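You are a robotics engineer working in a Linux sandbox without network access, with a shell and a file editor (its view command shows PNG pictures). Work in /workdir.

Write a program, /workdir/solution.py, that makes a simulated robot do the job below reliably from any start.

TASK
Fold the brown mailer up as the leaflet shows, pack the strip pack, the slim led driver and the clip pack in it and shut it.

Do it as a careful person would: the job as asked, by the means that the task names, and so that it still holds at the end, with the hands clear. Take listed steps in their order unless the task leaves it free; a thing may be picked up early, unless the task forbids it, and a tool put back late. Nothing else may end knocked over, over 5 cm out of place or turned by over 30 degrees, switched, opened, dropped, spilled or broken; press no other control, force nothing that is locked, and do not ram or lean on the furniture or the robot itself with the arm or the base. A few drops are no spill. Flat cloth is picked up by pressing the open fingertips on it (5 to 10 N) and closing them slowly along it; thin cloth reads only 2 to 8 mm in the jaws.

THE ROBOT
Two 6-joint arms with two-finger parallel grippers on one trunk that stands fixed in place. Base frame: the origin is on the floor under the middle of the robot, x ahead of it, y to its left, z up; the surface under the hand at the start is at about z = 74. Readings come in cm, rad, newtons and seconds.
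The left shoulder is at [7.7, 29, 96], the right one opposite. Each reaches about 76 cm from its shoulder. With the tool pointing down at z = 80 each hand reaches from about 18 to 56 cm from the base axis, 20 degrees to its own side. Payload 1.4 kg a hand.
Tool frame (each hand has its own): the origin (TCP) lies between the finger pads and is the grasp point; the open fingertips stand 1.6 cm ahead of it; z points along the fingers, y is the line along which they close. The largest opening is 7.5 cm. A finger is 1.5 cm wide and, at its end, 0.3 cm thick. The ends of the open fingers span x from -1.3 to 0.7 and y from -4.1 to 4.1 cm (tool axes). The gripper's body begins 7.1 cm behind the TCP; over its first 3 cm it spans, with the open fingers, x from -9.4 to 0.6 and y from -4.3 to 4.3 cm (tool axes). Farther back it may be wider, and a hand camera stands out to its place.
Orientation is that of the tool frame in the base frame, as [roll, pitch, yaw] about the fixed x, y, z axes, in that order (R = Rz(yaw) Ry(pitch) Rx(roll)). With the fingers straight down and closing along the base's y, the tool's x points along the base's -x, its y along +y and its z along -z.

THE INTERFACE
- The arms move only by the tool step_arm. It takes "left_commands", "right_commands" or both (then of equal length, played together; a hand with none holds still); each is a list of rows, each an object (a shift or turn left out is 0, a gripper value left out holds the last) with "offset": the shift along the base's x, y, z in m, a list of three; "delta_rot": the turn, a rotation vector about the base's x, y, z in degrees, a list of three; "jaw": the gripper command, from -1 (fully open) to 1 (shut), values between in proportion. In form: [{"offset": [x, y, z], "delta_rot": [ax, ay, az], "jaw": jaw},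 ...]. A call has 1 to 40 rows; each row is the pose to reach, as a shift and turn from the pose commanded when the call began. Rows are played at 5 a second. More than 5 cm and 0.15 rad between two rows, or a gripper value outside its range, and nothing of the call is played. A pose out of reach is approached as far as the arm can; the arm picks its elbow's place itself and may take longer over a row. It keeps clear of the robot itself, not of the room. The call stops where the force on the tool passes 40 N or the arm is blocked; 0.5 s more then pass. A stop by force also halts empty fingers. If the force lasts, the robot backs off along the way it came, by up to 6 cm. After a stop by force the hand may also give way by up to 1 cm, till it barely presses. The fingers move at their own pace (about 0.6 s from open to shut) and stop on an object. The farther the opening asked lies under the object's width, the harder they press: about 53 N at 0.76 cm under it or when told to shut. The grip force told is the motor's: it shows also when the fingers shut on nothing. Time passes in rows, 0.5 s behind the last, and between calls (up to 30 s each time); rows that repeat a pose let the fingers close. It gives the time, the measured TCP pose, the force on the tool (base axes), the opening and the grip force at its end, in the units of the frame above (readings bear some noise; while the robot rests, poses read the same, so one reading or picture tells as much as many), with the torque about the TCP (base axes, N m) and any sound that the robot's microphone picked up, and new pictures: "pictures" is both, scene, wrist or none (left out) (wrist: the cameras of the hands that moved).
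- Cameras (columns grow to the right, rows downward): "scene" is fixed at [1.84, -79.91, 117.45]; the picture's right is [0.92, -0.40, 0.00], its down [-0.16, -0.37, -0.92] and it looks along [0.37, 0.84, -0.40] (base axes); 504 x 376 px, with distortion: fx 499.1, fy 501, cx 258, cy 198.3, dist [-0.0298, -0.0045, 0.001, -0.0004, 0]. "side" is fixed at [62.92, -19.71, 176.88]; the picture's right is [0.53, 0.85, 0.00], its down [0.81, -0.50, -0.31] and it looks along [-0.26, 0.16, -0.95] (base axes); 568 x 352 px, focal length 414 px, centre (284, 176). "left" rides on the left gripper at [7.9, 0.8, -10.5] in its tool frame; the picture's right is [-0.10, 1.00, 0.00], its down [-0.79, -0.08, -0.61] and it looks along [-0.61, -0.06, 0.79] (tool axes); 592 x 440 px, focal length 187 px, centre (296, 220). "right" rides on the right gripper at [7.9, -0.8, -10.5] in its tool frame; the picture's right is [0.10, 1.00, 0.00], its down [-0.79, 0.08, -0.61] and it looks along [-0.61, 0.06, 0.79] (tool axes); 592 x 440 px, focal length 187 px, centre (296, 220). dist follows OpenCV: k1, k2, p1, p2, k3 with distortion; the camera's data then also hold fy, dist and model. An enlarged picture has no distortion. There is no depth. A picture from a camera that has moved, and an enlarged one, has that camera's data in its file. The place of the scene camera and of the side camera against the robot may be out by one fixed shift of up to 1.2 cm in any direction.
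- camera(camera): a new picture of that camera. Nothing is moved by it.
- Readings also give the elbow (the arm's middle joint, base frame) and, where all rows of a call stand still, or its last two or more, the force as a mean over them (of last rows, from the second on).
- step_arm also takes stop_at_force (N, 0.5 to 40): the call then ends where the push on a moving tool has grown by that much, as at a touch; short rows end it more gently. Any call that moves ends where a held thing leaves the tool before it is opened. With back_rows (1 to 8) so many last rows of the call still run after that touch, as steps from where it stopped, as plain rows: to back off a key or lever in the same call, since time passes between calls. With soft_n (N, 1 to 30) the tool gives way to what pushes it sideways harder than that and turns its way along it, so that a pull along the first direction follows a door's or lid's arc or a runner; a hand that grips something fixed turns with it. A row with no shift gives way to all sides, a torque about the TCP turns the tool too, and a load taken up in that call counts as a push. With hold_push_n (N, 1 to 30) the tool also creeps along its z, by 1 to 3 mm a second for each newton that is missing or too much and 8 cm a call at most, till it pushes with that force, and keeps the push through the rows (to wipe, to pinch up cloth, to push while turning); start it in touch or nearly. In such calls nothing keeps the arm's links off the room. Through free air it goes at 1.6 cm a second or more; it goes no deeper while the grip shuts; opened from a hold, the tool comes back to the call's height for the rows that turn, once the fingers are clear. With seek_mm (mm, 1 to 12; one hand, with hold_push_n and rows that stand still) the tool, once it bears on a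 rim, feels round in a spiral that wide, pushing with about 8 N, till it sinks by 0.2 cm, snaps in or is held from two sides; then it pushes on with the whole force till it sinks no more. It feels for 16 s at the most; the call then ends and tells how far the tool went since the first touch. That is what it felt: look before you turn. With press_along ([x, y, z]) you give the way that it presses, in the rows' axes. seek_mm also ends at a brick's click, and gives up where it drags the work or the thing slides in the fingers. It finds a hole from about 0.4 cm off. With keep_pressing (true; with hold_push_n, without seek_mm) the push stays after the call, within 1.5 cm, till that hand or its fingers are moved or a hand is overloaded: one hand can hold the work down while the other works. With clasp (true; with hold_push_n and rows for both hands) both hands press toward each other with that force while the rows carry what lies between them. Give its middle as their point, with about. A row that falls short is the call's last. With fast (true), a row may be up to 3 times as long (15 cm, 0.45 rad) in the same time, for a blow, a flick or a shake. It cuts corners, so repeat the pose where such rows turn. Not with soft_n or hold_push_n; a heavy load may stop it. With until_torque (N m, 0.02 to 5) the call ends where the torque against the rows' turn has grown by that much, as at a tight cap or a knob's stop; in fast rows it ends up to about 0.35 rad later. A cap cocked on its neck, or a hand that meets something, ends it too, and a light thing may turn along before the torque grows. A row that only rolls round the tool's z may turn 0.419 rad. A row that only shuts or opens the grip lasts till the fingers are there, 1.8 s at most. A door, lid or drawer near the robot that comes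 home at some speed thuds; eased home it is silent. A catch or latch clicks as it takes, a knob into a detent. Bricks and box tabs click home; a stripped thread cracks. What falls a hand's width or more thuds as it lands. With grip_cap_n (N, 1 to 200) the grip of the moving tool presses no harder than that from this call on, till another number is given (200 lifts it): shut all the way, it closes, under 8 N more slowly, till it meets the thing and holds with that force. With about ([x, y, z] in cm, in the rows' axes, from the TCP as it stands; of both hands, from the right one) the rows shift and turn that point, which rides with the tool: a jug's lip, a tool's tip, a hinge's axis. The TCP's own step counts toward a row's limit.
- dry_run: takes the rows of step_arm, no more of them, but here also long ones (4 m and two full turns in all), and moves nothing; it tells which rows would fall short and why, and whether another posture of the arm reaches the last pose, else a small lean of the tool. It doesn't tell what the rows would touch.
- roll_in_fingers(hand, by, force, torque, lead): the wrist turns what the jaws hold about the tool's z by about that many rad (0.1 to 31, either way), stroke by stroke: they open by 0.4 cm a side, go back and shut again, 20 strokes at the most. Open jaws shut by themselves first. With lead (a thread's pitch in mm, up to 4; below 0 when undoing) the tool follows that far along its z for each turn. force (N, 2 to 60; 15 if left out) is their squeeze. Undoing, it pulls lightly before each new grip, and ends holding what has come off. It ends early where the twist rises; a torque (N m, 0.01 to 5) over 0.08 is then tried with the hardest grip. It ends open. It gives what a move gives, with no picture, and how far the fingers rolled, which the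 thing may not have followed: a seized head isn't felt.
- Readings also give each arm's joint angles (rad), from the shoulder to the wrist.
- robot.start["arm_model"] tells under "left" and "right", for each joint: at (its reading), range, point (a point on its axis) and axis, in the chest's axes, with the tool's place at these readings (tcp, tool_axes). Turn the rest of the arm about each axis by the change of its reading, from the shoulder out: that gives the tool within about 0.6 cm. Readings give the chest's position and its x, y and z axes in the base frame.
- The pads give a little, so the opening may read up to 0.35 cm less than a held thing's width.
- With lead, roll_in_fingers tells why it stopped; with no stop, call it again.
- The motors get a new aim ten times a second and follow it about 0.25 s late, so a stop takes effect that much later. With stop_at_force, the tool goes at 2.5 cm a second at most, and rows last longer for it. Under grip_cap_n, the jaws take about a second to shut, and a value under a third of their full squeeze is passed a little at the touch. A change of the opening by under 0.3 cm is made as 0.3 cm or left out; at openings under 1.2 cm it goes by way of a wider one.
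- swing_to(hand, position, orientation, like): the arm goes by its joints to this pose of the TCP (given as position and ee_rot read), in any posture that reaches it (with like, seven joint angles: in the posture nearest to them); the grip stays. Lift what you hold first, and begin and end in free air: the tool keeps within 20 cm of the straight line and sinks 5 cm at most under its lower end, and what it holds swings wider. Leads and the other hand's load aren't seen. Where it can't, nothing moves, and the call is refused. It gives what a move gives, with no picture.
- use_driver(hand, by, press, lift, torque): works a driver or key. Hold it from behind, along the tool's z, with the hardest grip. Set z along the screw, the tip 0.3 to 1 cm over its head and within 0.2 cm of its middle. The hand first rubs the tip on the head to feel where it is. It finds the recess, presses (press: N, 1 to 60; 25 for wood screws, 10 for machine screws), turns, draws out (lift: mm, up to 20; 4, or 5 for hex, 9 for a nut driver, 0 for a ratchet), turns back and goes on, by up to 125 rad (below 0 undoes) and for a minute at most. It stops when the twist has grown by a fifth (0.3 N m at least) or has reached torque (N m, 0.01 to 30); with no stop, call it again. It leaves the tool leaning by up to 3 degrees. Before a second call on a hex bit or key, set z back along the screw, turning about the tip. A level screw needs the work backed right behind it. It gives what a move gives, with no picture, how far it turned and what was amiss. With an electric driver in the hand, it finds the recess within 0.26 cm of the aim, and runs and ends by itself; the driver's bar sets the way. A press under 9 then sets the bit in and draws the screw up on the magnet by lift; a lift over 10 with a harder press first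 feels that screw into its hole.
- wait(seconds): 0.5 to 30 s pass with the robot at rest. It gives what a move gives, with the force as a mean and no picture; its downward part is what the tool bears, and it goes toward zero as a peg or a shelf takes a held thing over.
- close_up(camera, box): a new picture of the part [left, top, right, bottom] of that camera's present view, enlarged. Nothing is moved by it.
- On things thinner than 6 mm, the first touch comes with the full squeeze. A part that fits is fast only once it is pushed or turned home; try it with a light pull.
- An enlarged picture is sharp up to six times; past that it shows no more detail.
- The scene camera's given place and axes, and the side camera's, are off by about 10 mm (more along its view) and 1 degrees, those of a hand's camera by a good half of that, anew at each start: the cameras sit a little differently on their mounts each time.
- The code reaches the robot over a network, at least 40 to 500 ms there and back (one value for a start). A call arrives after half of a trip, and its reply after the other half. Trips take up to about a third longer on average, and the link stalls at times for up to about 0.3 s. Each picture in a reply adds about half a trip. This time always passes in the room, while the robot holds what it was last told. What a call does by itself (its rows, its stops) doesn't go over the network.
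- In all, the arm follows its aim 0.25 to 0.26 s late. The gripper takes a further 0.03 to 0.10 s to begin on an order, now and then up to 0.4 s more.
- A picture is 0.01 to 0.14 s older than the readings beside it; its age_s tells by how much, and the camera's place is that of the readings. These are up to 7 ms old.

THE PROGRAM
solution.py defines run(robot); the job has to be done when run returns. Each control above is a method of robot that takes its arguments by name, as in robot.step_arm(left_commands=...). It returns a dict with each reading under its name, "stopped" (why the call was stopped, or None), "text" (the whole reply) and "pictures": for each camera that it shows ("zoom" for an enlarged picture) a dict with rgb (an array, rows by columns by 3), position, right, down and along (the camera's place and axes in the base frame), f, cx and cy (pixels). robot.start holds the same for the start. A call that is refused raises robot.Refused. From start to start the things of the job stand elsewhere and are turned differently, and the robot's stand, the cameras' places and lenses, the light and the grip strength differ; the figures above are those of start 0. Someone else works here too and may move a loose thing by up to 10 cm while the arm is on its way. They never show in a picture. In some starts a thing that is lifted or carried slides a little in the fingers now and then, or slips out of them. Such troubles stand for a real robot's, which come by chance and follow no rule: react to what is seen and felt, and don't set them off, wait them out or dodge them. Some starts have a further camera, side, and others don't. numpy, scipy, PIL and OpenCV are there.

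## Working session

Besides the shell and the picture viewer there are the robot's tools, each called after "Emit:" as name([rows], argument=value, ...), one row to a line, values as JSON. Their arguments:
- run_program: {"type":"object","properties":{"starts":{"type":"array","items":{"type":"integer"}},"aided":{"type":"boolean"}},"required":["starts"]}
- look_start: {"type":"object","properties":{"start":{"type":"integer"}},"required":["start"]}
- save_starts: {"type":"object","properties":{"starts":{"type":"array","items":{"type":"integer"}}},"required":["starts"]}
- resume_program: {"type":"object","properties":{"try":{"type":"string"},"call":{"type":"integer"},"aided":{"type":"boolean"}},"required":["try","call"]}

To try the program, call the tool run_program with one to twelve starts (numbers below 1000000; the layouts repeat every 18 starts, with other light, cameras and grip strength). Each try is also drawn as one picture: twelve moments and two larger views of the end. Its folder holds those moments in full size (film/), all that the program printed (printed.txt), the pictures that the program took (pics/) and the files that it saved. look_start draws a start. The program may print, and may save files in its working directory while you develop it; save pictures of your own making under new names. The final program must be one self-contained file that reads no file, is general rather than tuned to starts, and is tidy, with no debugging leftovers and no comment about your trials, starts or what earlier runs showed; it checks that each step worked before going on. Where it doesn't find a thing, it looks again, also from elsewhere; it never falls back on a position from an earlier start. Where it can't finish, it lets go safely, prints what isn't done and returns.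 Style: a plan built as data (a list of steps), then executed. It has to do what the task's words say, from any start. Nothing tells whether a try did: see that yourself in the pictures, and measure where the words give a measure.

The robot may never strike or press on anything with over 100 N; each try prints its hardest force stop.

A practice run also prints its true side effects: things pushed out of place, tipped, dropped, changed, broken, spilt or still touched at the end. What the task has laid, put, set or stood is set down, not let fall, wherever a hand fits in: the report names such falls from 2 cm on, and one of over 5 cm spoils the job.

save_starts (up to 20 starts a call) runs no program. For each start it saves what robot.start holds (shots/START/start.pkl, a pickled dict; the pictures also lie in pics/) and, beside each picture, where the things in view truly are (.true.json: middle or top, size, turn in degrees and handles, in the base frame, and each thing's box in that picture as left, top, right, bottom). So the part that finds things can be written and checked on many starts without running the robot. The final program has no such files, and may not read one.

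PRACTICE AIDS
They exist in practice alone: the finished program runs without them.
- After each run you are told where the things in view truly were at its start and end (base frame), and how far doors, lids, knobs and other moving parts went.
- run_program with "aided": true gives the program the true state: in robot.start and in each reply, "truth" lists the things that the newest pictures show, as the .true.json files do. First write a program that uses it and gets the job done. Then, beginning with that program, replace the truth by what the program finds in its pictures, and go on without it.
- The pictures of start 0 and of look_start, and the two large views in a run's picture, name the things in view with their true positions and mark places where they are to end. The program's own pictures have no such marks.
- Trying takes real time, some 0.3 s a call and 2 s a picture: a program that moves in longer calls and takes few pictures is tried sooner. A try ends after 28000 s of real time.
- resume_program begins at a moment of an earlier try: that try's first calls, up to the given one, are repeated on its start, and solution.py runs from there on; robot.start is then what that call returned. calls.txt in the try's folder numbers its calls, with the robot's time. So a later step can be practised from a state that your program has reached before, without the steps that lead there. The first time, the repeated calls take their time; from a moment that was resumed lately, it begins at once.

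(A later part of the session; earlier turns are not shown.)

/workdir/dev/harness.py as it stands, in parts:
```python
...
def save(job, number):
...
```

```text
truly, at the start (base frame, cm): brown mailer middle [32.9, -2.9, 74.1], turned -103.0 degrees; strip pack middle [31.4, -38.5, 74.8], turned 74.0 degrees; brown mailer inside top [33.3, -3.0, 74.3], turned -103.0 degrees; slim led driver middle [28.6, 34.2, 74.9], turned 127.0 degrees; clip pack middle [53.6, 17.9, 74.8], turned 3.0 degrees; brown mailer right back ear middle [39.0, -16.8, 74.1], turned to 0.0 degrees (shut 90.0, open 0.0); brown mailer left front ear middle [26.9, 11.0, 74.1], turned to -0.0 degrees (shut 90.0, open 0.0); brown mailer right outer wall middle [29.9, -15.7, 74.1], turned to -0.0 degrees (shut 90.0, open 0.0); brown mailer left outer wall middle [36.0, 9.9, 74.1], turned to -0.0 degrees (shut 90.0, open 0.0); brown mailer right wall top middle [29.0, -19.3, 74.1], turned to 0.0 degrees (shut 90.0, open 0.0); brown mailer left wall top middle [36.8, 13.5, 74.1], turned to 0.0 degrees (shut 90.0, open 0.0); brown mailer right inner wall middle [28.2, -22.8, 74.1], turned to 0.0 degrees (shut 90.0, open 0.0); brown mailer left inner wall middle [37.7, 17.1, 74.1], turned to 0.0 degrees (shut 90.0, open 0.0); brown mailer right lid wing middle [48.2, -18.0, 74.1], turned to 0.0 degrees (shut 90.0, open 0.0); brown mailer back wall middle [41.9, -5.0, 74.1], turned to -0.0 degrees (shut 90.0, open 0.0); brown mailer front wall middle [24.0, -0.8, 74.1], turned to 0.0 degrees (shut 90.0, open 0.0)
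truly, at the end (base frame, cm): brown mailer middle [40.8, 1.0, 74.1], turned -87.0 degrees; strip pack middle [38.1, 0.3, 75.1], turned -86.0 degrees; brown mailer inside top [41.2, 1.0, 74.3], turned -87.0 degrees; slim led driver middle [43.6, 3.3, 75.2], turned 96.0 degrees; clip pack middle [43.5, -3.5, 75.1], turned 3.0 degrees; brown mailer left wall top middle [40.4, 10.5, 80.8], turned to 92.8 degrees (shut 90.0, open 0.0); brown mailer right wall top middle [41.3, -8.5, 80.9], turned to 90.1 degrees (shut 90.0, open 0.0); brown mailer left front ear middle [37.1, 10.4, 77.4], turned to 89.5 degrees (shut 90.0, open 0.0); brown mailer right front ear middle [38.0, -8.6, 77.4], turned to 89.5 degrees (shut 90.0, open 0.0); brown mailer left outer wall middle [40.3, 10.9, 77.5], turned to 89.6 degrees (shut 90.0, open 0.0); brown mailer right outer wall middle [41.3, -8.8, 77.5], turned to 89.6 degrees (shut 90.0, open 0.0); brown mailer left lid wing middle [40.5, 9.3, 78.2], turned to 100.1 degrees (shut 90.0, open 0.0); brown mailer left inner wall middle [40.4, 10.1, 77.5], turned to 86.6 degrees (shut 90.0, open 0.0); brown mailer right lid wing middle [41.3, -7.1, 78.2], turned to 103.0 degrees (shut 90.0, open 0.0); brown mailer right inner wall middle [41.3, -8.1, 77.6], turned to 89.3 degrees (shut 90.0, open 0.0); brown mailer left back ear middle [43.5, 10.7, 77.3], turned to 89.5 degrees (shut 90.0, open 0.0)
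truly, parts that move: brown mailer right back ear turns from 90 (shut) to 0 (open) degrees: 0 at the start, -79.4 to 172 on the way, 89.5 at the end; brown mailer left front ear turns from 90 (shut) to 0 (open) degrees: -0 at the start, -0 to 172 on the way, 89.5 at the end; brown mailer right outer wall turns from 90 (shut) to 0 (open) degrees: -0 at the start, -0.5 to 90.4 on the way, 89.6 at the end; brown mailer left outer wall turns from 90 (shut) to 0 (open) degrees: -0 at the start, -0 to 90.4 on the way, 89.6 at the end; brown mailer right wall top turns from 90 (shut) to 0 (open) degrees: 0 at the start, 0 to 99.5 on the way, 90.1 at the end; brown mailer left wall top turns from 90 (shut) to 0 (open) degrees: 0 at the start, -0.1 to 99.5 on the way, 92.8 at the end; brown mailer right inner wall turns from 90 (shut) to 0 (open) degrees: 0 at the start, 0 to 109.8 on the way, 89.3 at the end; brown mailer left inner wall turns from 90 (shut) to 0 (open) degrees: 0 at the start, 0 to 107.3 on the way, 86.6 at the end

start 88: the program ran to its end; ended at 678 s after 372 calls; force stops 0; side effects: none; picture: runs/106_start88/film.png
truly, at the start (base frame, cm): brown mailer middle [38.4, 3.6, 74.1], turned -115.0 degrees; strip pack middle [64.5, -26.9, 74.8], turned -106.0 degrees; brown mailer inside top [38.8, 3.5, 74.3], turned -115.0 degrees; slim led driver middle [44.9, 39.6, 74.9], turned 162.0 degrees; clip pack middle [62.3, 25.3, 74.8], turned 57.0 degrees; brown mailer left front ear middle [35.2, 18.5, 74.1], turned to -0.0 degrees (shut 90.0, open 0.0); brown mailer right front ear middle [25.0, -3.5, 74.1], turned to -0.0 degrees (shut 90.0, open 0.0); brown mailer right outer wall middle [32.8, -8.4, 74.1], turned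 to -0.0 degrees (shut 90.0, open 0.0); brown mailer right wall top middle [31.3, -11.7, 74.1], turned to 0.0 degrees (shut 90.0, open 0.0); brown mailer left outer wall middle [43.9, 15.6, 74.1], turned to -0.0 degrees (shut 90.0, open 0.0); brown mailer left wall top middle [45.5, 18.9, 74.1], turned to 0.0 degrees (shut 90.0, open 0.0); brown mailer right inner wall middle [29.8, -15.0, 74.1], turned to 0.0 degrees (shut 90.0, open 0.0); brown mailer front wall middle [30.0, 7.5, 74.1], turned to 0.0 degrees (shut 90.0, open 0.0); brown mailer left inner wall middle [47.0, 22.2, 74.1], turned to 0.0 degrees (shut 90.0, open 0.0); brown mailer right back ear middle [41.6, -11.2, 74.1], turned to 0.0 degrees (shut 90.0, open 0.0); brown mailer left back ear middle [51.8, 10.8, 74.1], turned to 0.0 degrees (shut 90.0, open 0.0)
truly, at the end (base frame, cm): brown mailer middle [42.1, -0.4, 74.1], turned -88.0 degrees; strip pack middle [39.1, -0.7, 75.1], turned 91.0 degrees; brown mailer inside top [42.5, -0.4, 74.3], turned -88.0 degrees; slim led driver middle [45.5, 1.9, 75.2], turned 93.0 degrees; clip pack middle [44.6, -4.9, 75.1], turned -177.0 degrees; brown mailer left wall top middle [41.8, 9.1, 80.8], turned to 92.1 degrees (shut 90.0, open 0.0); brown mailer right wall top middle [42.4, -10.0, 80.8], turned to 92.2 degrees (shut 90.0, open 0.0); brown mailer left front ear middle [38.5, 9.0, 77.4], turned to 89.5 degrees (shut 90.0, open 0.0); brown mailer right front ear middle [39.1, -10.1, 77.4], turned to 89.5 degrees (shut 90.0, open 0.0); brown mailer left outer wall middle [41.8, 9.4, 77.5], turned to 89.6 degrees (shut 90.0, open 0.0); brown mailer left lid wing middle [42.0, 7.8, 78.2], turned to 99.6 degrees (shut 90.0, open 0.0); brown mailer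 right outer wall middle [42.4, -10.3, 77.5], turned to 89.6 degrees (shut 90.0, open 0.0); brown mailer left inner wall middle [41.8, 8.7, 77.5], turned to 87.3 degrees (shut 90.0, open 0.0); brown mailer right lid wing middle [42.5, -8.6, 78.2], turned to 102.9 degrees (shut 90.0, open 0.0); brown mailer right inner wall middle [42.4, -9.6, 77.5], turned to 87.2 degrees (shut 90.0, open 0.0); brown mailer left back ear middle [45.0, 9.2, 77.3], turned to 89.5 degrees (shut 90.0, open 0.0)
truly, parts that move: brown mailer left front ear turns from 90 (shut) to 0 (open) degrees: -0 at the start, -0 to 172 on the way, 89.5 at the end; brown mailer right front ear turns from 90 (shut) to 0 (open) degrees: -0 at the start, -0 to 172 on the way, 89.5 at the end; brown mailer right outer wall turns from 90 (shut) to 0 (open) degrees: -0 at the start, -0.1 to 90.4 on the way, 89.6 at the end; brown mailer right wall top turns from 90 (shut) to 0 (open) degrees: 0 at the start, 0 to 99.1 on the way, 92.2 at the end; brown mailer left outer wall turns from 90 (shut) to 0 (open) degrees: -0 at the start, -0 to 90.4 on the way, 89.6 at the end; brown mailer left wall top turns from 90 (shut) to 0 (open) degrees: 0 at the start, 0 to 99.7 on the way, 92.1 at the end; brown mailer right inner wall turns from 90 (shut) to 0 (open) degrees: 0 at the start, 0 to 102.6 on the way, 87.2 at the end; brown mailer front wall turns from 90 (shut) to 0 (open) degrees: 0 at the start, 0 to 89.6 on the way, 89.2 at the end

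start 89: the program ran to its end; ended at 703 s after 387 calls; force stops 0; side effects: none; picture: runs/106_start89/film.png
truly, at the start (base frame, cm): brown mailer middle [34.4, 8.9, 74.1], turned -122.0 degrees; strip pack middle [42.6, -25.0, 74.8], turned -41.0 degrees; brown mailer inside top [34.7, 8.7, 74.3], turned -122.0 degrees; slim led driver middle [37.8, 47.9, 74.9], turned 158.0 degrees; clip pack middle [35.7, 34.1, 74.8], turned -96.0 degrees; brown mailer right outer wall middle [27.4, -2.3, 74.1], turned to -0.0 degrees (shut 90.0, open 0.0); brown mailer right wall top middle [25.5, -5.5, 74.1], turned to 0.0 degrees (shut 90.0, open 0.0); brown mailer right inner wall middle [23.6, -8.6, 74.1], turned to 0.0 degrees (shut 90.0, open 0.0); brown mailer right front ear middle [20.2, 3.4, 74.1], turned to -0.0 degrees (shut 90.0, open 0.0); brown mailer right back ear middle [35.8, -6.2, 74.1], turned to 0.0 degrees (shut 90.0, open 0.0); blue plug middle [26.3, 75.8, 74.7], turned -90.0 degrees; brown mailer front wall middle [26.5, 13.8, 74.1], turned to 0.0 degrees (shut 90.0, open 0.0); brown mailer back wall middle [42.3, 4.1, 74.1], turned to -0.0 degrees (shut 90.0, open 0.0); brown mailer right lid wing middle [44.2, -10.2, 74.1], turned to 0.0 degrees (shut 90.0, open 0.0); blue test lead middle [40.7, 75.7, 74.3]; brown mailer lid middle [50.0, -0.7, 74.1], turned to -0.0 degrees (shut 90.0, open 0.0)
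truly, at the end (base frame, cm): brown mailer middle [40.1, -0.3, 74.1], turned -89.0 degrees; strip pack middle [36.8, -0.5, 75.1], turned 92.0 degrees; brown mailer inside top [40.5, -0.3, 74.3], turned -89.0 degrees; slim led driver middle [43.4, 2.0, 75.2], turned 95.0 degrees; clip pack middle [42.8, -4.8, 75.1], turned -180.0 degrees; brown mailer right wall top middle [40.2, -9.8, 80.8], turned to 91.7 degrees (shut 90.0, open 0.0); brown mailer left wall top middle [40.0, 9.3, 80.8], turned to 91.4 degrees (shut 90.0, open 0.0); brown mailer right front ear middle [36.9, -9.8, 77.4], turned to 89.5 degrees (shut 90.0, open 0.0); brown mailer left front ear middle [36.7, 9.2, 77.4], turned to 89.5 degrees (shut 90.0, open 0.0); brown mailer right outer wall middle [40.2, -10.1, 77.5], turned to 89.6 degrees (shut 90.0, open 0.0); brown mailer left outer wall middle [40.0, 9.6, 77.5], turned to 89.6 degrees (shut 90.0, open 0.0); brown mailer right lid wing middle [40.3, -8.4, 78.2], turned to 103.1 degrees (shut 90.0, open 0.0); brown mailer right inner wall middle [40.2, -9.4, 77.5], turned to 87.7 degrees (shut 90.0, open 0.0); brown mailer left lid wing middle [40.1, 8.0, 78.2], turned to 99.5 degrees (shut 90.0, open 0.0); brown mailer left inner wall middle [40.0, 8.9, 77.5], turned to 88.0 degrees (shut 90.0, open 0.0); brown mailer right back ear middle [43.4, -9.7, 77.3], turned to 89.5 degrees (shut 90.0, open 0.0)
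truly, parts that move: brown mailer right outer wall turns from 90 (shut) to 0 (open) degrees: -0 at the start, -0.2 to 90.4 on the way, 89.6 at the end; brown mailer right wall top turns from 90 (shut) to 0 (open) degrees: 0 at the start, 0 to 98.9 on the way, 91.7 at the end; brown mailer right inner wall turns from 90 (shut) to 0 (open) degrees: 0 at the start, 0 to 109.3 on the way, 87.7 at the end; brown mailer right front ear turns from 90 (shut) to 0 (open) degrees: -0 at the start, -0 to 172 on the way, 89.5 at the end; brown mailer right back ear turns from 90 (shut) to 0 (open) degrees: 0 at the start, -79 to 172 on the way, 89.5 at the end; brown mailer front wall turns from 90 (shut) to 0 (open) degrees: 0 at the start, 0 to 92.3 on the way, 89.2 at the end; brown mailer back wall turns from 90 (shut) to 0 (open) degrees: -0 at the start, -0 to 161.7 on the way, 91.1 at the end; brown mailer right lid wing turns from 90 (shut) to 0 (open) degrees: 0 at the start, 0 to 172 on the way, 103.1 at the end

start 90: the program ran to its end; ended at 822 s after 423 calls; force stops 0; side effects: none; picture: runs/106_start90/film.png
truly, at the start (base frame, cm): brown mailer middle [33.6, -1.9, 74.1], turned -111.0 degrees; strip pack middle [27.7, -34.5, 74.8], turned 35.0 degrees; brown mailer inside top [34.0, -2.0, 74.3], turned -111.0 degrees; slim led driver middle [47.8, 38.8, 74.9], turned -11.0 degrees; clip pack middle [51.9, 13.1, 74.8], turned -64.0 degrees; brown mailer right outer wall middle [28.9, -14.2, 74.1], turned to -0.0 degrees (shut 90.0, open 0.0); brown mailer left wall top middle [39.6, 13.9, 74.1], turned to 0.0 degrees (shut 90.0, open 0.0); brown mailer left inner wall middle [40.8, 17.3, 74.1], turned to 0.0 degrees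 (shut 90.0, open 0.0); brown mailer right wall top middle [27.6, -17.7, 74.1], turned to 0.0 degrees (shut 90.0, open 0.0); brown mailer left outer wall middle [38.3, 10.5, 74.1], turned to -0.0 degrees (shut 90.0, open 0.0); brown mailer left front ear middle [29.3, 12.7, 74.1], turned to -0.0 degrees (shut 90.0, open 0.0); brown mailer right back ear middle [37.8, -16.4, 74.1], turned to 0.0 degrees (shut 90.0, open 0.0); brown mailer right inner wall middle [26.3, -21.1, 74.1], turned to 0.0 degrees (shut 90.0, open 0.0); brown mailer right front ear middle [20.8, -10.0, 74.1], turned to -0.0 degrees (shut 90.0, open 0.0); brown mailer back wall middle [42.3, -5.1, 74.1], turned to -0.0 degrees (shut 90.0, open 0.0); brown mailer left back ear middle [46.4, 6.3, 74.1], turned to 0.0 degrees (shut 90.0, open 0.0)
truly, at the end (base frame, cm): brown mailer middle [41.3, -0.4, 74.1], turned -87.0 degrees; strip pack middle [38.3, -0.6, 75.1], turned 97.0 degrees; brown mailer inside top [41.7, -0.4, 74.3], turned -87.0 degrees; slim led driver middle [44.0, 1.9, 75.2], turned -86.0 degrees; clip pack middle [44.2, -5.0, 75.1], turned -1.0 degrees; brown mailer right wall top middle [41.8, -9.9, 80.8], turned to 91.0 degrees (shut 90.0, open 0.0); brown mailer left wall top middle [40.8, 9.1, 80.8], turned to 91.8 degrees (shut 90.0, open 0.0); brown mailer right front ear middle [38.5, -10.1, 77.4], turned to 89.5 degrees (shut 90.0, open 0.0); brown mailer left front ear middle [37.5, 8.9, 77.4], turned to 89.5 degrees (shut 90.0, open 0.0); brown mailer right outer wall middle [41.8, -10.3, 77.5], turned to 89.6 degrees (shut 90.0, open 0.0); brown mailer left outer wall middle [40.8, 9.4, 77.5], turned to 89.6 degrees (shut 90.0, open 0.0); brown mailer right lid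 wing middle [41.8, -8.5, 78.2], turned to 103.0 degrees (shut 90.0, open 0.0); brown mailer right inner wall middle [41.8, -9.5, 77.5], turned to 88.4 degrees (shut 90.0, open 0.0); brown mailer left lid wing middle [41.0, 7.8, 78.2], turned to 100.0 degrees (shut 90.0, open 0.0); brown mailer left inner wall middle [40.8, 8.7, 77.5], turned to 87.6 degrees (shut 90.0, open 0.0); brown mailer left back ear middle [44.0, 9.2, 77.3], turned to 89.5 degrees (shut 90.0, open 0.0)
truly, parts that move: brown mailer right outer wall turns from 90 (shut) to 0 (open) degrees: -0 at the start, -0.2 to 90.4 on the way, 89.6 at the end; brown mailer left wall top turns from 90 (shut) to 0 (open) degrees: 0 at the start, 0 to 99.6 on the way, 91.8 at the end; brown mailer left inner wall turns from 90 (shut) to 0 (open) degrees: 0 at the start, 0 to 104.8 on the way, 87.6 at the end; brown mailer right wall top turns from 90 (shut) to 0 (open) degrees: 0 at the start, 0 to 99.5 on the way, 91 at the end; brown mailer left outer wall turns from 90 (shut) to 0 (open) degrees: -0 at the start, -0 to 90.4 on the way, 89.6 at the end; brown mailer left front ear turns from 90 (shut) to 0 (open) degrees: -0 at the start, -0 to 172 on the way, 89.5 at the end; brown mailer right back ear turns from 90 (shut) to 0 (open) degrees: 0 at the start, -79.3 to 172 on the way, 89.5 at the end; brown mailer right inner wall turns from 90 (shut) to 0 (open) degrees: 0 at the start, 0 to 107.9 on the way, 88.4 at the end
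```

```bash
cd /workdir; for s in $(seq 79 90); do echo "$s: printed=[$(cat runs/106_start$s/printed.txt | head -c 300)]"; done; ls runs/106_start79 runs/106_start79/film; ls runs/106_start79/pics | tail -30
```

```text
79: printed=[]
80: printed=[]
81: printed=[]
82: printed=[]
83: printed=[]
84: printed=[]
85: printed=[]
86: printed=[]
87: printed=[]
88: printed=[]
89: printed=[]
90: printed=[]
runs/106_start79:
calls.txt
film
film.png
pics
printed.txt
solution.py

runs/106_start79/film:
00_0s.png
01_31s.png
02_55s.png
03_92s.png
04_123s.png
05_153s.png
06_200s.png
07_257s.png
08_324s.png
09_449s.png
10_560s.png
11_682s.png
367_left.json
367_left.png
369_left.json
369_left.png
373_left.json
373_left.png
375_left.json
375_left.png
381_left.json
381_left.png
384_left.json
384_left.png
385_right.json
385_right.png
396_left.json
396_left.png
397_right.json
397_right.png
407_left.json
407_left.png
408_right.json
408_right.png
423_left.json
423_left.png
424_right.json
424_right.png
439_left.json
439_left.png
440_right.json
440_right.png
```

View /workdir/runs/106_start79/film.png

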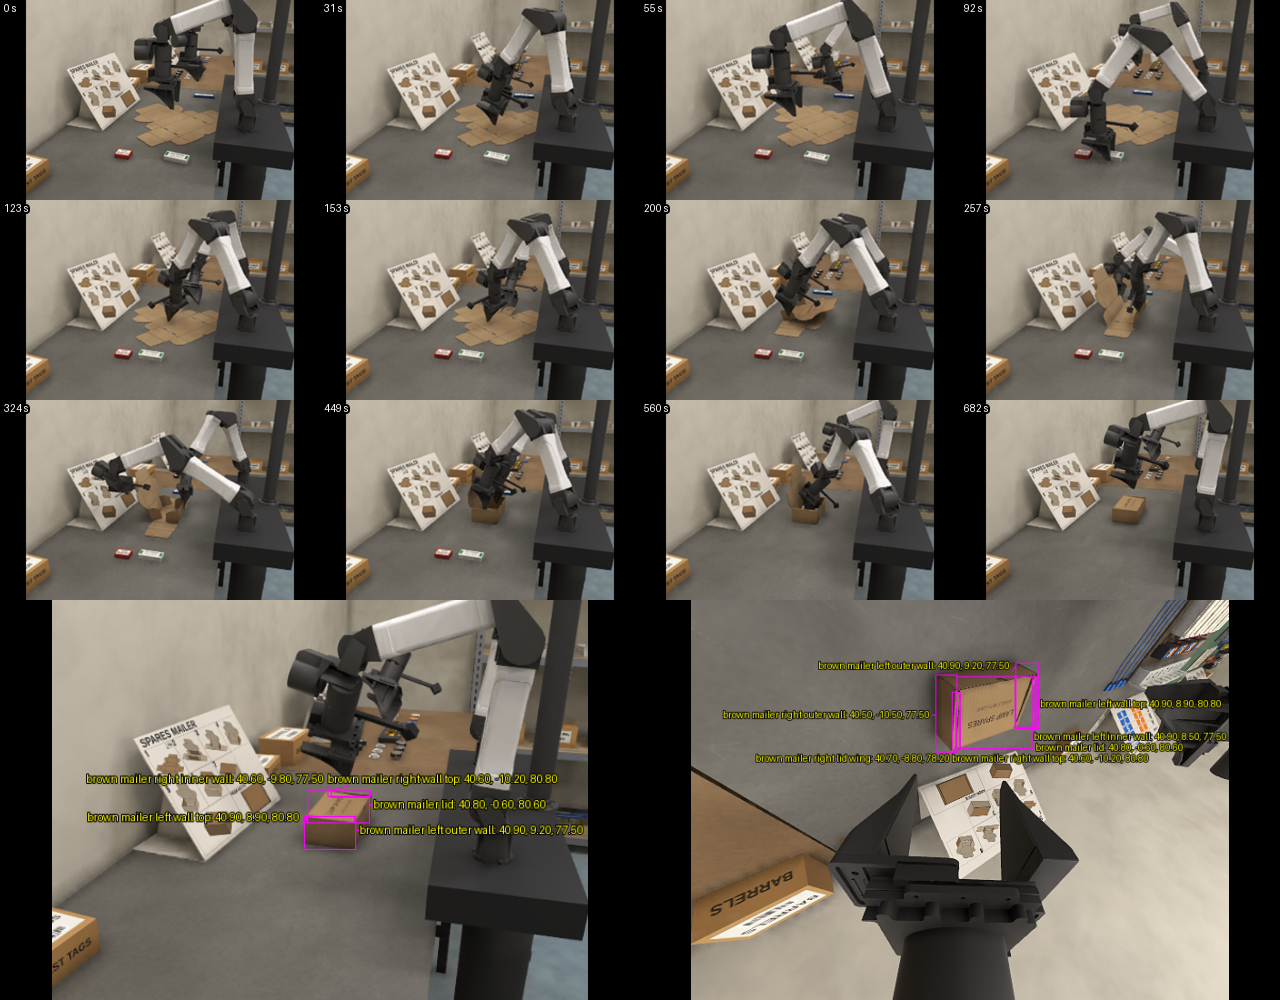

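```bash
cd /workdir && python3 - <<'EOF'
import glob,os
from PIL import Image, ImageDraw
rows=[]
for s in (79,84,86):
    fs=sorted(glob.glob(f'runs/106_start{s}/pics/*.png'),key=lambda f:int(os.path.basename(f).split('_')[0]))
    fs=[f for f in fs if 'left' in f or 'right' in f]
    sel=[fs[-11],fs[-8],fs[-7],fs[-1]]
    rows.append([(s,f) for f in sel])
W,H=444,330
im=Image.new('RGB',(4*W,3*H))
d=ImageDraw.Draw(im)
for r,row in enumerate(rows):
    for c,(s,f) in enumerate(row):
        im.paste(Image.open(f).convert('RGB').resize((W,H)),(c*W,r*H)); d.text((c*W+4,r*H+4),f'{s} {os.path.basename(f)}',fill=(255,255,0))
im.save('tmp/inside106.png')
EOF
```

```text
(no output)
```

View /workdir/tmp/inside106.png

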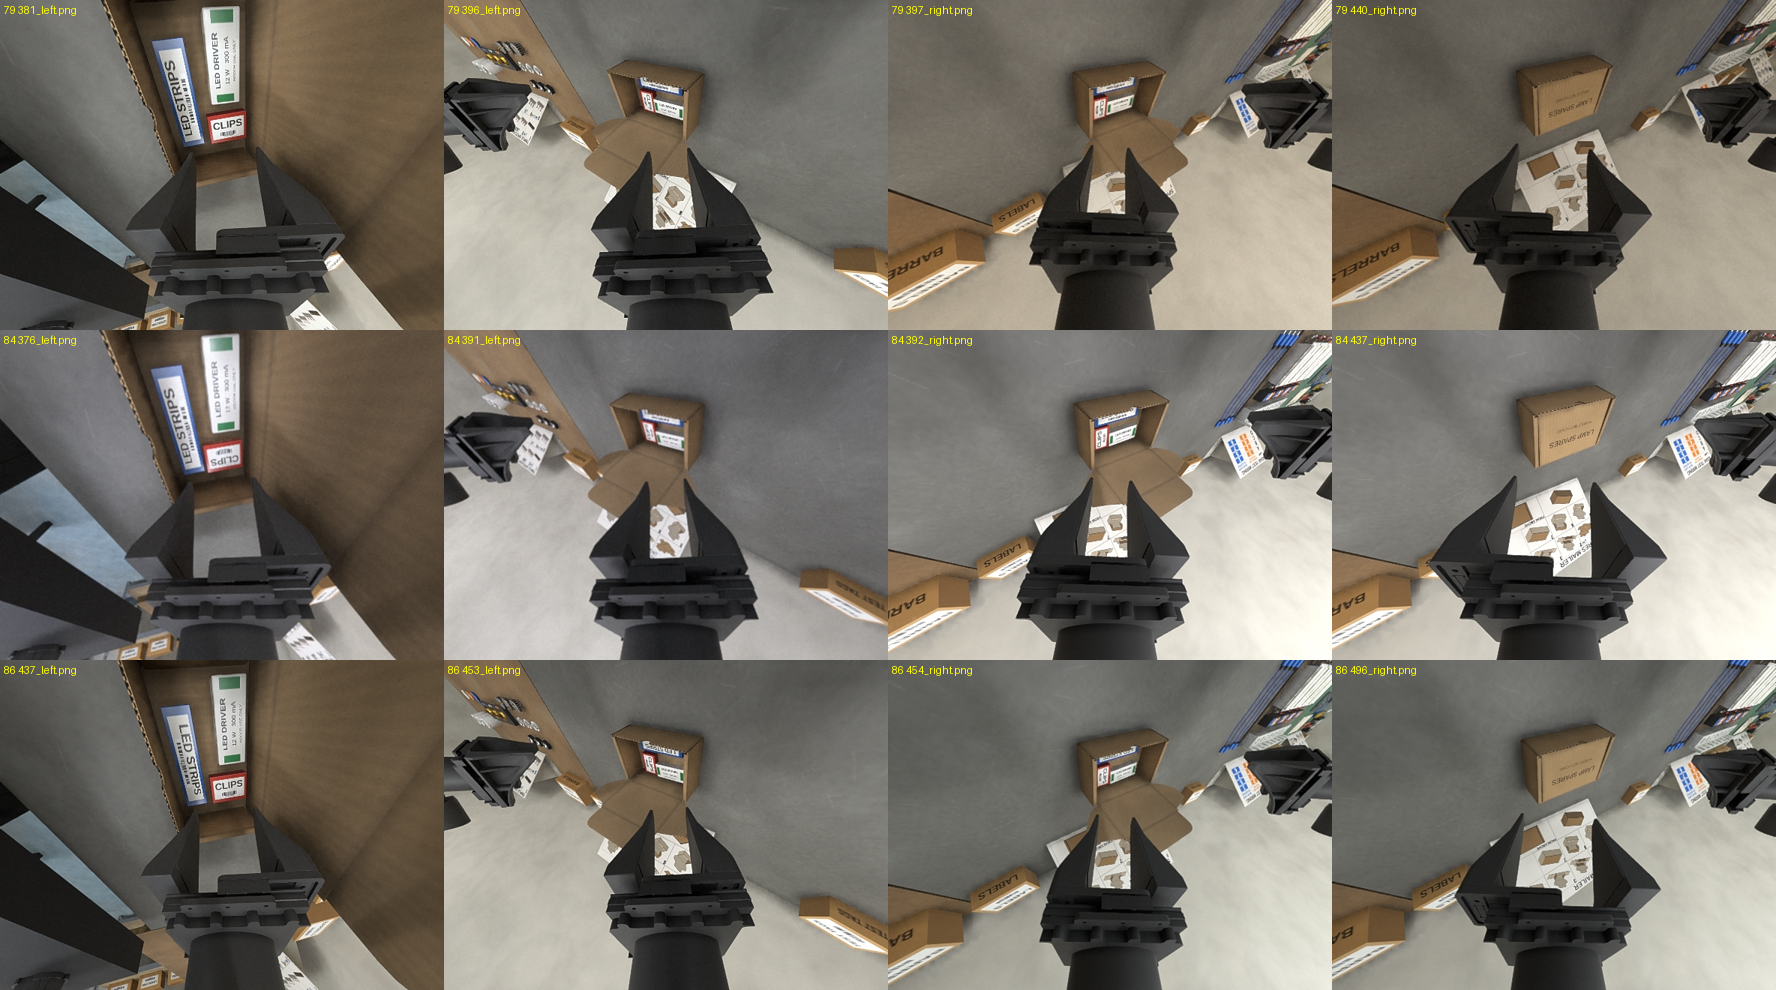

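```bash
cd /workdir && cp solution.py /tmp/solution_106.py; sed -n '100,104p' runs/106_start87/calls.txt | cut -c1-400; for s in $(seq 79 90); do f=runs/106_start$s/calls.txt; echo "$s left-the-tool=$(grep -c 'left the tool' $f) thud=$(grep -ci 'thud' $f) blocked=$(grep -ci 'blocked' $f)"; done; ls -t tmp | grep -i leaf; find . -name '*zoom*.png' | head
```

```text
100 163.5 s step_arm
101 163.9 s camera
102 165.3 s step_arm
103 168.0 s step_arm
104 171.4 s step_arm
79 left-the-tool=0 thud=0 blocked=0
80 left-the-tool=0 thud=0 blocked=0
81 left-the-tool=0 thud=0 blocked=0
82 left-the-tool=0 thud=0 blocked=0
83 left-the-tool=0 thud=0 blocked=0
84 left-the-tool=0 thud=0 blocked=0
85 left-the-tool=0 thud=0 blocked=0
86 left-the-tool=0 thud=0 blocked=0
87 left-the-tool=0 thud=0 blocked=0
88 left-the-tool=0 thud=0 blocked=0
89 left-the-tool=0 thud=0 blocked=0
90 left-the-tool=0 thud=0 blocked=0
./runs/039_start2/pics/111_zoom.png
./runs/066_start2/pics/248_zoom.png
./runs/066_start2/pics/257_zoom.png
./runs/005_start4/pics/011_zoom.png
./runs/005_start4/pics/004_zoom.png
./runs/005_start4/pics/008_zoom.png
./runs/005_start4/pics/012_zoom.png
./runs/005_start4/pics/007_zoom.png
./runs/005_start4/pics/014_zoom.png
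./runs/005_start4/pics/003_zoom.png
```

Emit:
run_program(starts=[91,92,93,94,95,96,731204,58813,402977,915550,266341,148078])

```text
start 91: the program ran to its end; ended at 686 s after 417 calls; force stops 0; side effects: none; picture: runs/107_start91/film.png
truly, at the start (base frame, cm): brown mailer middle [30.1, -14.0, 74.1], turned -104.0 degrees; strip pack middle [37.5, -46.3, 74.8], turned 55.0 degrees; brown mailer inside top [30.5, -14.1, 74.3], turned -104.0 degrees; slim led driver middle [35.8, 26.4, 74.9], turned -6.0 degrees; clip pack middle [61.2, 10.2, 74.8], turned 31.0 degrees; brown mailer left inner wall middle [35.0, 5.9, 74.1], turned to 0.0 degrees (shut 90.0, open 0.0); brown mailer left wall top middle [34.1, 2.4, 74.1], turned to 0.0 degrees (shut 90.0, open 0.0); brown mailer right back ear middle [36.1, -28.0, 74.1], turned to 0.0 degrees (shut 90.0, open 0.0); brown mailer right outer wall middle [27.0, -26.8, 74.1], turned to -0.0 degrees (shut 90.0, open 0.0); brown mailer back wall middle [39.1, -16.2, 74.1], turned to -0.0 degrees (shut 90.0, open 0.0); brown mailer left outer wall middle [33.2, -1.2, 74.1], turned to -0.0 degrees (shut 90.0, open 0.0); brown mailer left front ear middle [24.1, -0.1, 74.1], turned to -0.0 degrees (shut 90.0, open 0.0); brown mailer right wall top middle [26.1, -30.4, 74.1], turned to 0.0 degrees (shut 90.0, open 0.0); brown mailer right lid wing middle [45.3, -29.2, 74.1], turned to 0.0 degrees (shut 90.0, open 0.0); brown mailer right inner wall middle [25.3, -34.0, 74.1], turned to 0.0 degrees (shut 90.0, open 0.0); brown mailer right front ear middle [18.4, -23.7, 74.1], turned to -0.0 degrees (shut 90.0, open 0.0)
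truly, at the end (base frame, cm): brown mailer middle [40.1, 0.9, 74.1], turned -87.0 degrees; strip pack middle [37.1, 0.6, 75.1], turned 95.0 degrees; brown mailer inside top [40.5, 0.9, 74.3], turned -87.0 degrees; slim led driver middle [43.2, 3.2, 75.2], turned -85.0 degrees; clip pack middle [42.3, -3.5, 75.1], turned 3.0 degrees; brown mailer left wall top middle [39.6, 10.4, 80.8], turned to 92.5 degrees (shut 90.0, open 0.0); brown mailer right wall top middle [40.6, -8.7, 80.8], turned to 91.8 degrees (shut 90.0, open 0.0); brown mailer left front ear middle [36.3, 10.2, 77.4], turned to 89.5 degrees (shut 90.0, open 0.0); brown mailer right front ear middle [37.3, -8.8, 77.4], turned to 89.5 degrees (shut 90.0, open 0.0); brown mailer left outer wall middle [39.6, 10.7, 77.5], turned to 89.6 degrees (shut 90.0, open 0.0); brown mailer right outer wall middle [40.6, -9.0, 77.5], turned to 89.6 degrees (shut 90.0, open 0.0); brown mailer left lid wing middle [39.7, 9.2, 78.2], turned to 99.1 degrees (shut 90.0, open 0.0); brown mailer left inner wall middle [39.6, 10.0, 77.5], turned to 86.8 degrees (shut 90.0, open 0.0); brown mailer right lid wing middle [40.6, -7.3, 78.2], turned to 102.9 degrees (shut 90.0, open 0.0); brown mailer right inner wall middle [40.5, -8.3, 77.5], turned to 87.6 degrees (shut 90.0, open 0.0); brown mailer left back ear middle [42.8, 10.5, 77.3], turned to 89.5 degrees (shut 90.0, open 0.0)
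truly, parts that move: brown mailer left inner wall turns from 90 (shut) to 0 (open) degrees: 0 at the start, 0 to 110.8 on the way, 86.8 at the end; brown mailer left wall top turns from 90 (shut) to 0 (open) degrees: 0 at the start, 0 to 99.7 on the way, 92.5 at the end; brown mailer right back ear turns from 90 (shut) to 0 (open) degrees: 0 at the start, -79.4 to 172 on the way, 89.5 at the end; brown mailer right outer wall turns from 90 (shut) to 0 (open) degrees: -0 at the start, -0.2 to 90.4 on the way, 89.6 at the end; brown mailer back wall turns from 90 (shut) to 0 (open) degrees: -0 at the start, -0 to 161.6 on the way, 91.1 at the end; brown mailer left outer wall turns from 90 (shut) to 0 (open) degrees: -0 at the start, -0 to 90.4 on the way, 89.6 at the end; brown mailer left front ear turns from 90 (shut) to 0 (open) degrees: -0 at the start, -0 to 172 on the way, 89.5 at the end; brown mailer right wall top turns from 90 (shut) to 0 (open) degrees: 0 at the start, 0 to 99.5 on the way, 91.8 at the end

start 92: the program ran to its end; ended at 708 s after 379 calls; force stops 0; side effects: none; picture: runs/107_start92/film.png
truly, at the start (base frame, cm): brown mailer middle [36.3, 6.1, 74.1], turned -97.0 degrees; strip pack middle [26.1, -25.4, 74.8], turned -113.0 degrees; brown mailer inside top [36.7, 6.0, 74.3], turned -97.0 degrees; slim led driver middle [41.6, 39.9, 74.9], turned -89.0 degrees; clip pack middle [58.9, 34.8, 74.8], turned 174.0 degrees; brown mailer right front ear middle [25.9, -4.9, 74.1], turned to -0.0 degrees (shut 90.0, open 0.0); brown mailer right outer wall middle [34.8, -7.0, 74.1], turned to -0.0 degrees (shut 90.0, open 0.0); brown mailer front wall middle [27.2, 7.1, 74.1], turned to 0.0 degrees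 (shut 90.0, open 0.0); brown mailer left inner wall middle [38.7, 26.4, 74.1], turned to 0.0 degrees (shut 90.0, open 0.0); brown mailer left front ear middle [28.7, 19.2, 74.1], turned to -0.0 degrees (shut 90.0, open 0.0); brown mailer left wall top middle [38.3, 22.8, 74.1], turned to 0.0 degrees (shut 90.0, open 0.0); brown mailer right wall top middle [34.4, -10.7, 74.1], turned to 0.0 degrees (shut 90.0, open 0.0); brown mailer left outer wall middle [37.8, 19.2, 74.1], turned to -0.0 degrees (shut 90.0, open 0.0); brown mailer right inner wall middle [33.9, -14.3, 74.1], turned to 0.0 degrees (shut 90.0, open 0.0); brown mailer right back ear middle [44.0, -7.0, 74.1], turned to 0.0 degrees (shut 90.0, open 0.0); brown mailer back wall middle [45.5, 5.0, 74.1], turned to -0.0 degrees (shut 90.0, open 0.0)
truly, at the end (base frame, cm): brown mailer middle [41.5, -0.2, 74.1], turned -84.0 degrees; clip pack middle [43.8, -4.5, 75.1], turned -174.0 degrees; brown mailer right wall top middle [42.4, -9.6, 80.8], turned to 92.6 degrees (shut 90.0, open 0.0); brown mailer left wall top middle [40.6, 9.3, 80.8], turned to 92.2 degrees (shut 90.0, open 0.0); brown mailer right front ear middle [39.1, -9.9, 77.4], turned to 89.5 degrees (shut 90.0, open 0.0); brown mailer left front ear middle [37.3, 9.0, 77.4], turned to 89.5 degrees (shut 90.0, open 0.0); brown mailer right outer wall middle [42.4, -10.0, 77.5], turned to 89.6 degrees (shut 90.0, open 0.0); brown mailer left outer wall middle [40.5, 9.6, 77.5], turned to 89.6 degrees (shut 90.0, open 0.0); brown mailer right lid wing middle [42.4, -8.3, 78.2], turned to 102.9 degrees (shut 90.0, open 0.0); brown mailer right inner wall middle [42.4, -9.3, 77.5], turned to 86.8 degrees (shut 90.0, open 0.0); brown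 mailer left lid wing middle [40.8, 8.1, 78.2], turned to 99.7 degrees (shut 90.0, open 0.0); brown mailer left inner wall middle [40.6, 8.9, 77.5], turned to 87.2 degrees (shut 90.0, open 0.0); brown mailer right back ear middle [45.6, -9.3, 77.3], turned to 89.5 degrees (shut 90.0, open 0.0); brown mailer left back ear middle [43.8, 9.6, 77.3], turned to 89.5 degrees (shut 90.0, open 0.0); brown mailer lid middle [41.5, -0.2, 80.6], turned to 91.2 degrees (shut 90.0, open 0.0); brown mailer front wall middle [35.6, -0.7, 77.5], turned to 89.2 degrees (shut 90.0, open 0.0)
truly, parts that move: brown mailer right front ear turns from 90 (shut) to 0 (open) degrees: -0 at the start, -0 to 170.6 on the way, 89.5 at the end; brown mailer right outer wall turns from 90 (shut) to 0 (open) degrees: -0 at the start, -0 to 90.4 on the way, 89.6 at the end; brown mailer front wall turns from 90 (shut) to 0 (open) degrees: 0 at the start, 0 to 90.3 on the way, 89.2 at the end; brown mailer left inner wall turns from 90 (shut) to 0 (open) degrees: 0 at the start, -0.2 to 102.1 on the way, 87.2 at the end; brown mailer left front ear turns from 90 (shut) to 0 (open) degrees: -0 at the start, -0 to 172 on the way, 89.5 at the end; brown mailer left wall top turns from 90 (shut) to 0 (open) degrees: 0 at the start, -0.3 to 99.6 on the way, 92.2 at the end; brown mailer right wall top turns from 90 (shut) to 0 (open) degrees: 0 at the start, 0 to 99.4 on the way, 92.6 at the end; brown mailer left outer wall turns from 90 (shut) to 0 (open) degrees: -0 at the start, -0 to 90.4 on the way, 89.6 at the end

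start 93: the program ran to its end; ended at 730 s after 404 calls; force stops 0; side effects: none; picture: runs/107_start93/film.png
truly, at the start (base frame, cm): brown mailer middle [26.8, -10.4, 74.1], turned -112.0 degrees; strip pack middle [27.2, -47.9, 74.8], turned 175.0 degrees; brown mailer inside top [27.2, -10.5, 74.3], turned -112.0 degrees; slim led driver middle [25.6, 18.3, 74.9], turned 8.0 degrees; clip pack middle [52.5, -0.6, 74.8], turned -145.0 degrees; brown mailer left outer wall middle [31.8, 1.8, 74.1], turned to -0.0 degrees (shut 90.0, open 0.0); brown mailer left front ear middle [22.9, 4.3, 74.1], turned to -0.0 degrees (shut 90.0, open 0.0); brown mailer left wall top middle [33.2, 5.2, 74.1], turned to 0.0 degrees (shut 90.0, open 0.0); brown mailer left inner wall middle [34.6, 8.6, 74.1], turned to 0.0 degrees (shut 90.0, open 0.0); brown mailer left back ear middle [39.8, -2.6, 74.1], turned to 0.0 degrees (shut 90.0, open 0.0); brown mailer front wall middle [18.3, -6.9, 74.1], turned to 0.0 degrees (shut 90.0, open 0.0); brown mailer right back ear middle [30.6, -25.1, 74.1], turned to 0.0 degrees (shut 90.0, open 0.0); brown mailer right wall top middle [20.4, -26.0, 74.1], turned to 0.0 degrees (shut 90.0, open 0.0); brown mailer right outer wall middle [21.8, -22.6, 74.1], turned to -0.0 degrees (shut 90.0, open 0.0); brown mailer back wall middle [35.4, -13.9, 74.1], turned to -0.0 degrees (shut 90.0, open 0.0); brown mailer right inner wall middle [19.0, -29.4, 74.1], turned to 0.0 degrees (shut 90.0, open 0.0)
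truly, at the end (base frame, cm): brown mailer middle [42.1, -0.8, 74.1], turned -89.0 degrees; strip pack middle [39.2, -0.9, 75.1], turned -89.0 degrees; brown mailer inside top [42.5, -0.7, 74.3], turned -89.0 degrees; slim led driver middle [45.3, 1.7, 75.2], turned -87.0 degrees; clip pack middle [44.2, -5.2, 75.1], turned -178.0 degrees; brown mailer left wall top middle [41.9, 8.8, 80.9], turned to 89.8 degrees (shut 90.0, open 0.0); brown mailer right wall top middle [42.2, -10.3, 80.8], turned to 91.7 degrees (shut 90.0, open 0.0); brown mailer left front ear middle [38.6, 8.7, 77.4], turned to 89.5 degrees (shut 90.0, open 0.0); brown mailer left outer wall middle [41.9, 9.1, 77.5], turned to 89.6 degrees (shut 90.0, open 0.0); brown mailer left lid wing middle [42.0, 7.5, 78.2], turned to 99.7 degrees (shut 90.0, open 0.0); brown mailer left inner wall middle [41.9, 8.4, 77.6], turned to 89.5 degrees (shut 90.0, open 0.0); brown mailer right outer wall middle [42.2, -10.6, 77.5], turned to 89.6 degrees (shut 90.0, open 0.0); brown mailer right lid wing middle [42.3, -8.9, 78.2], turned to 102.9 degrees (shut 90.0, open 0.0); brown mailer right inner wall middle [42.2, -9.9, 77.5], turned to 87.7 degrees (shut 90.0, open 0.0); brown mailer left back ear middle [45.1, 8.8, 77.3], turned to 89.5 degrees (shut 90.0, open 0.0); brown mailer right back ear middle [45.4, -10.2, 77.3], turned to 89.5 degrees (shut 90.0, open 0.0)
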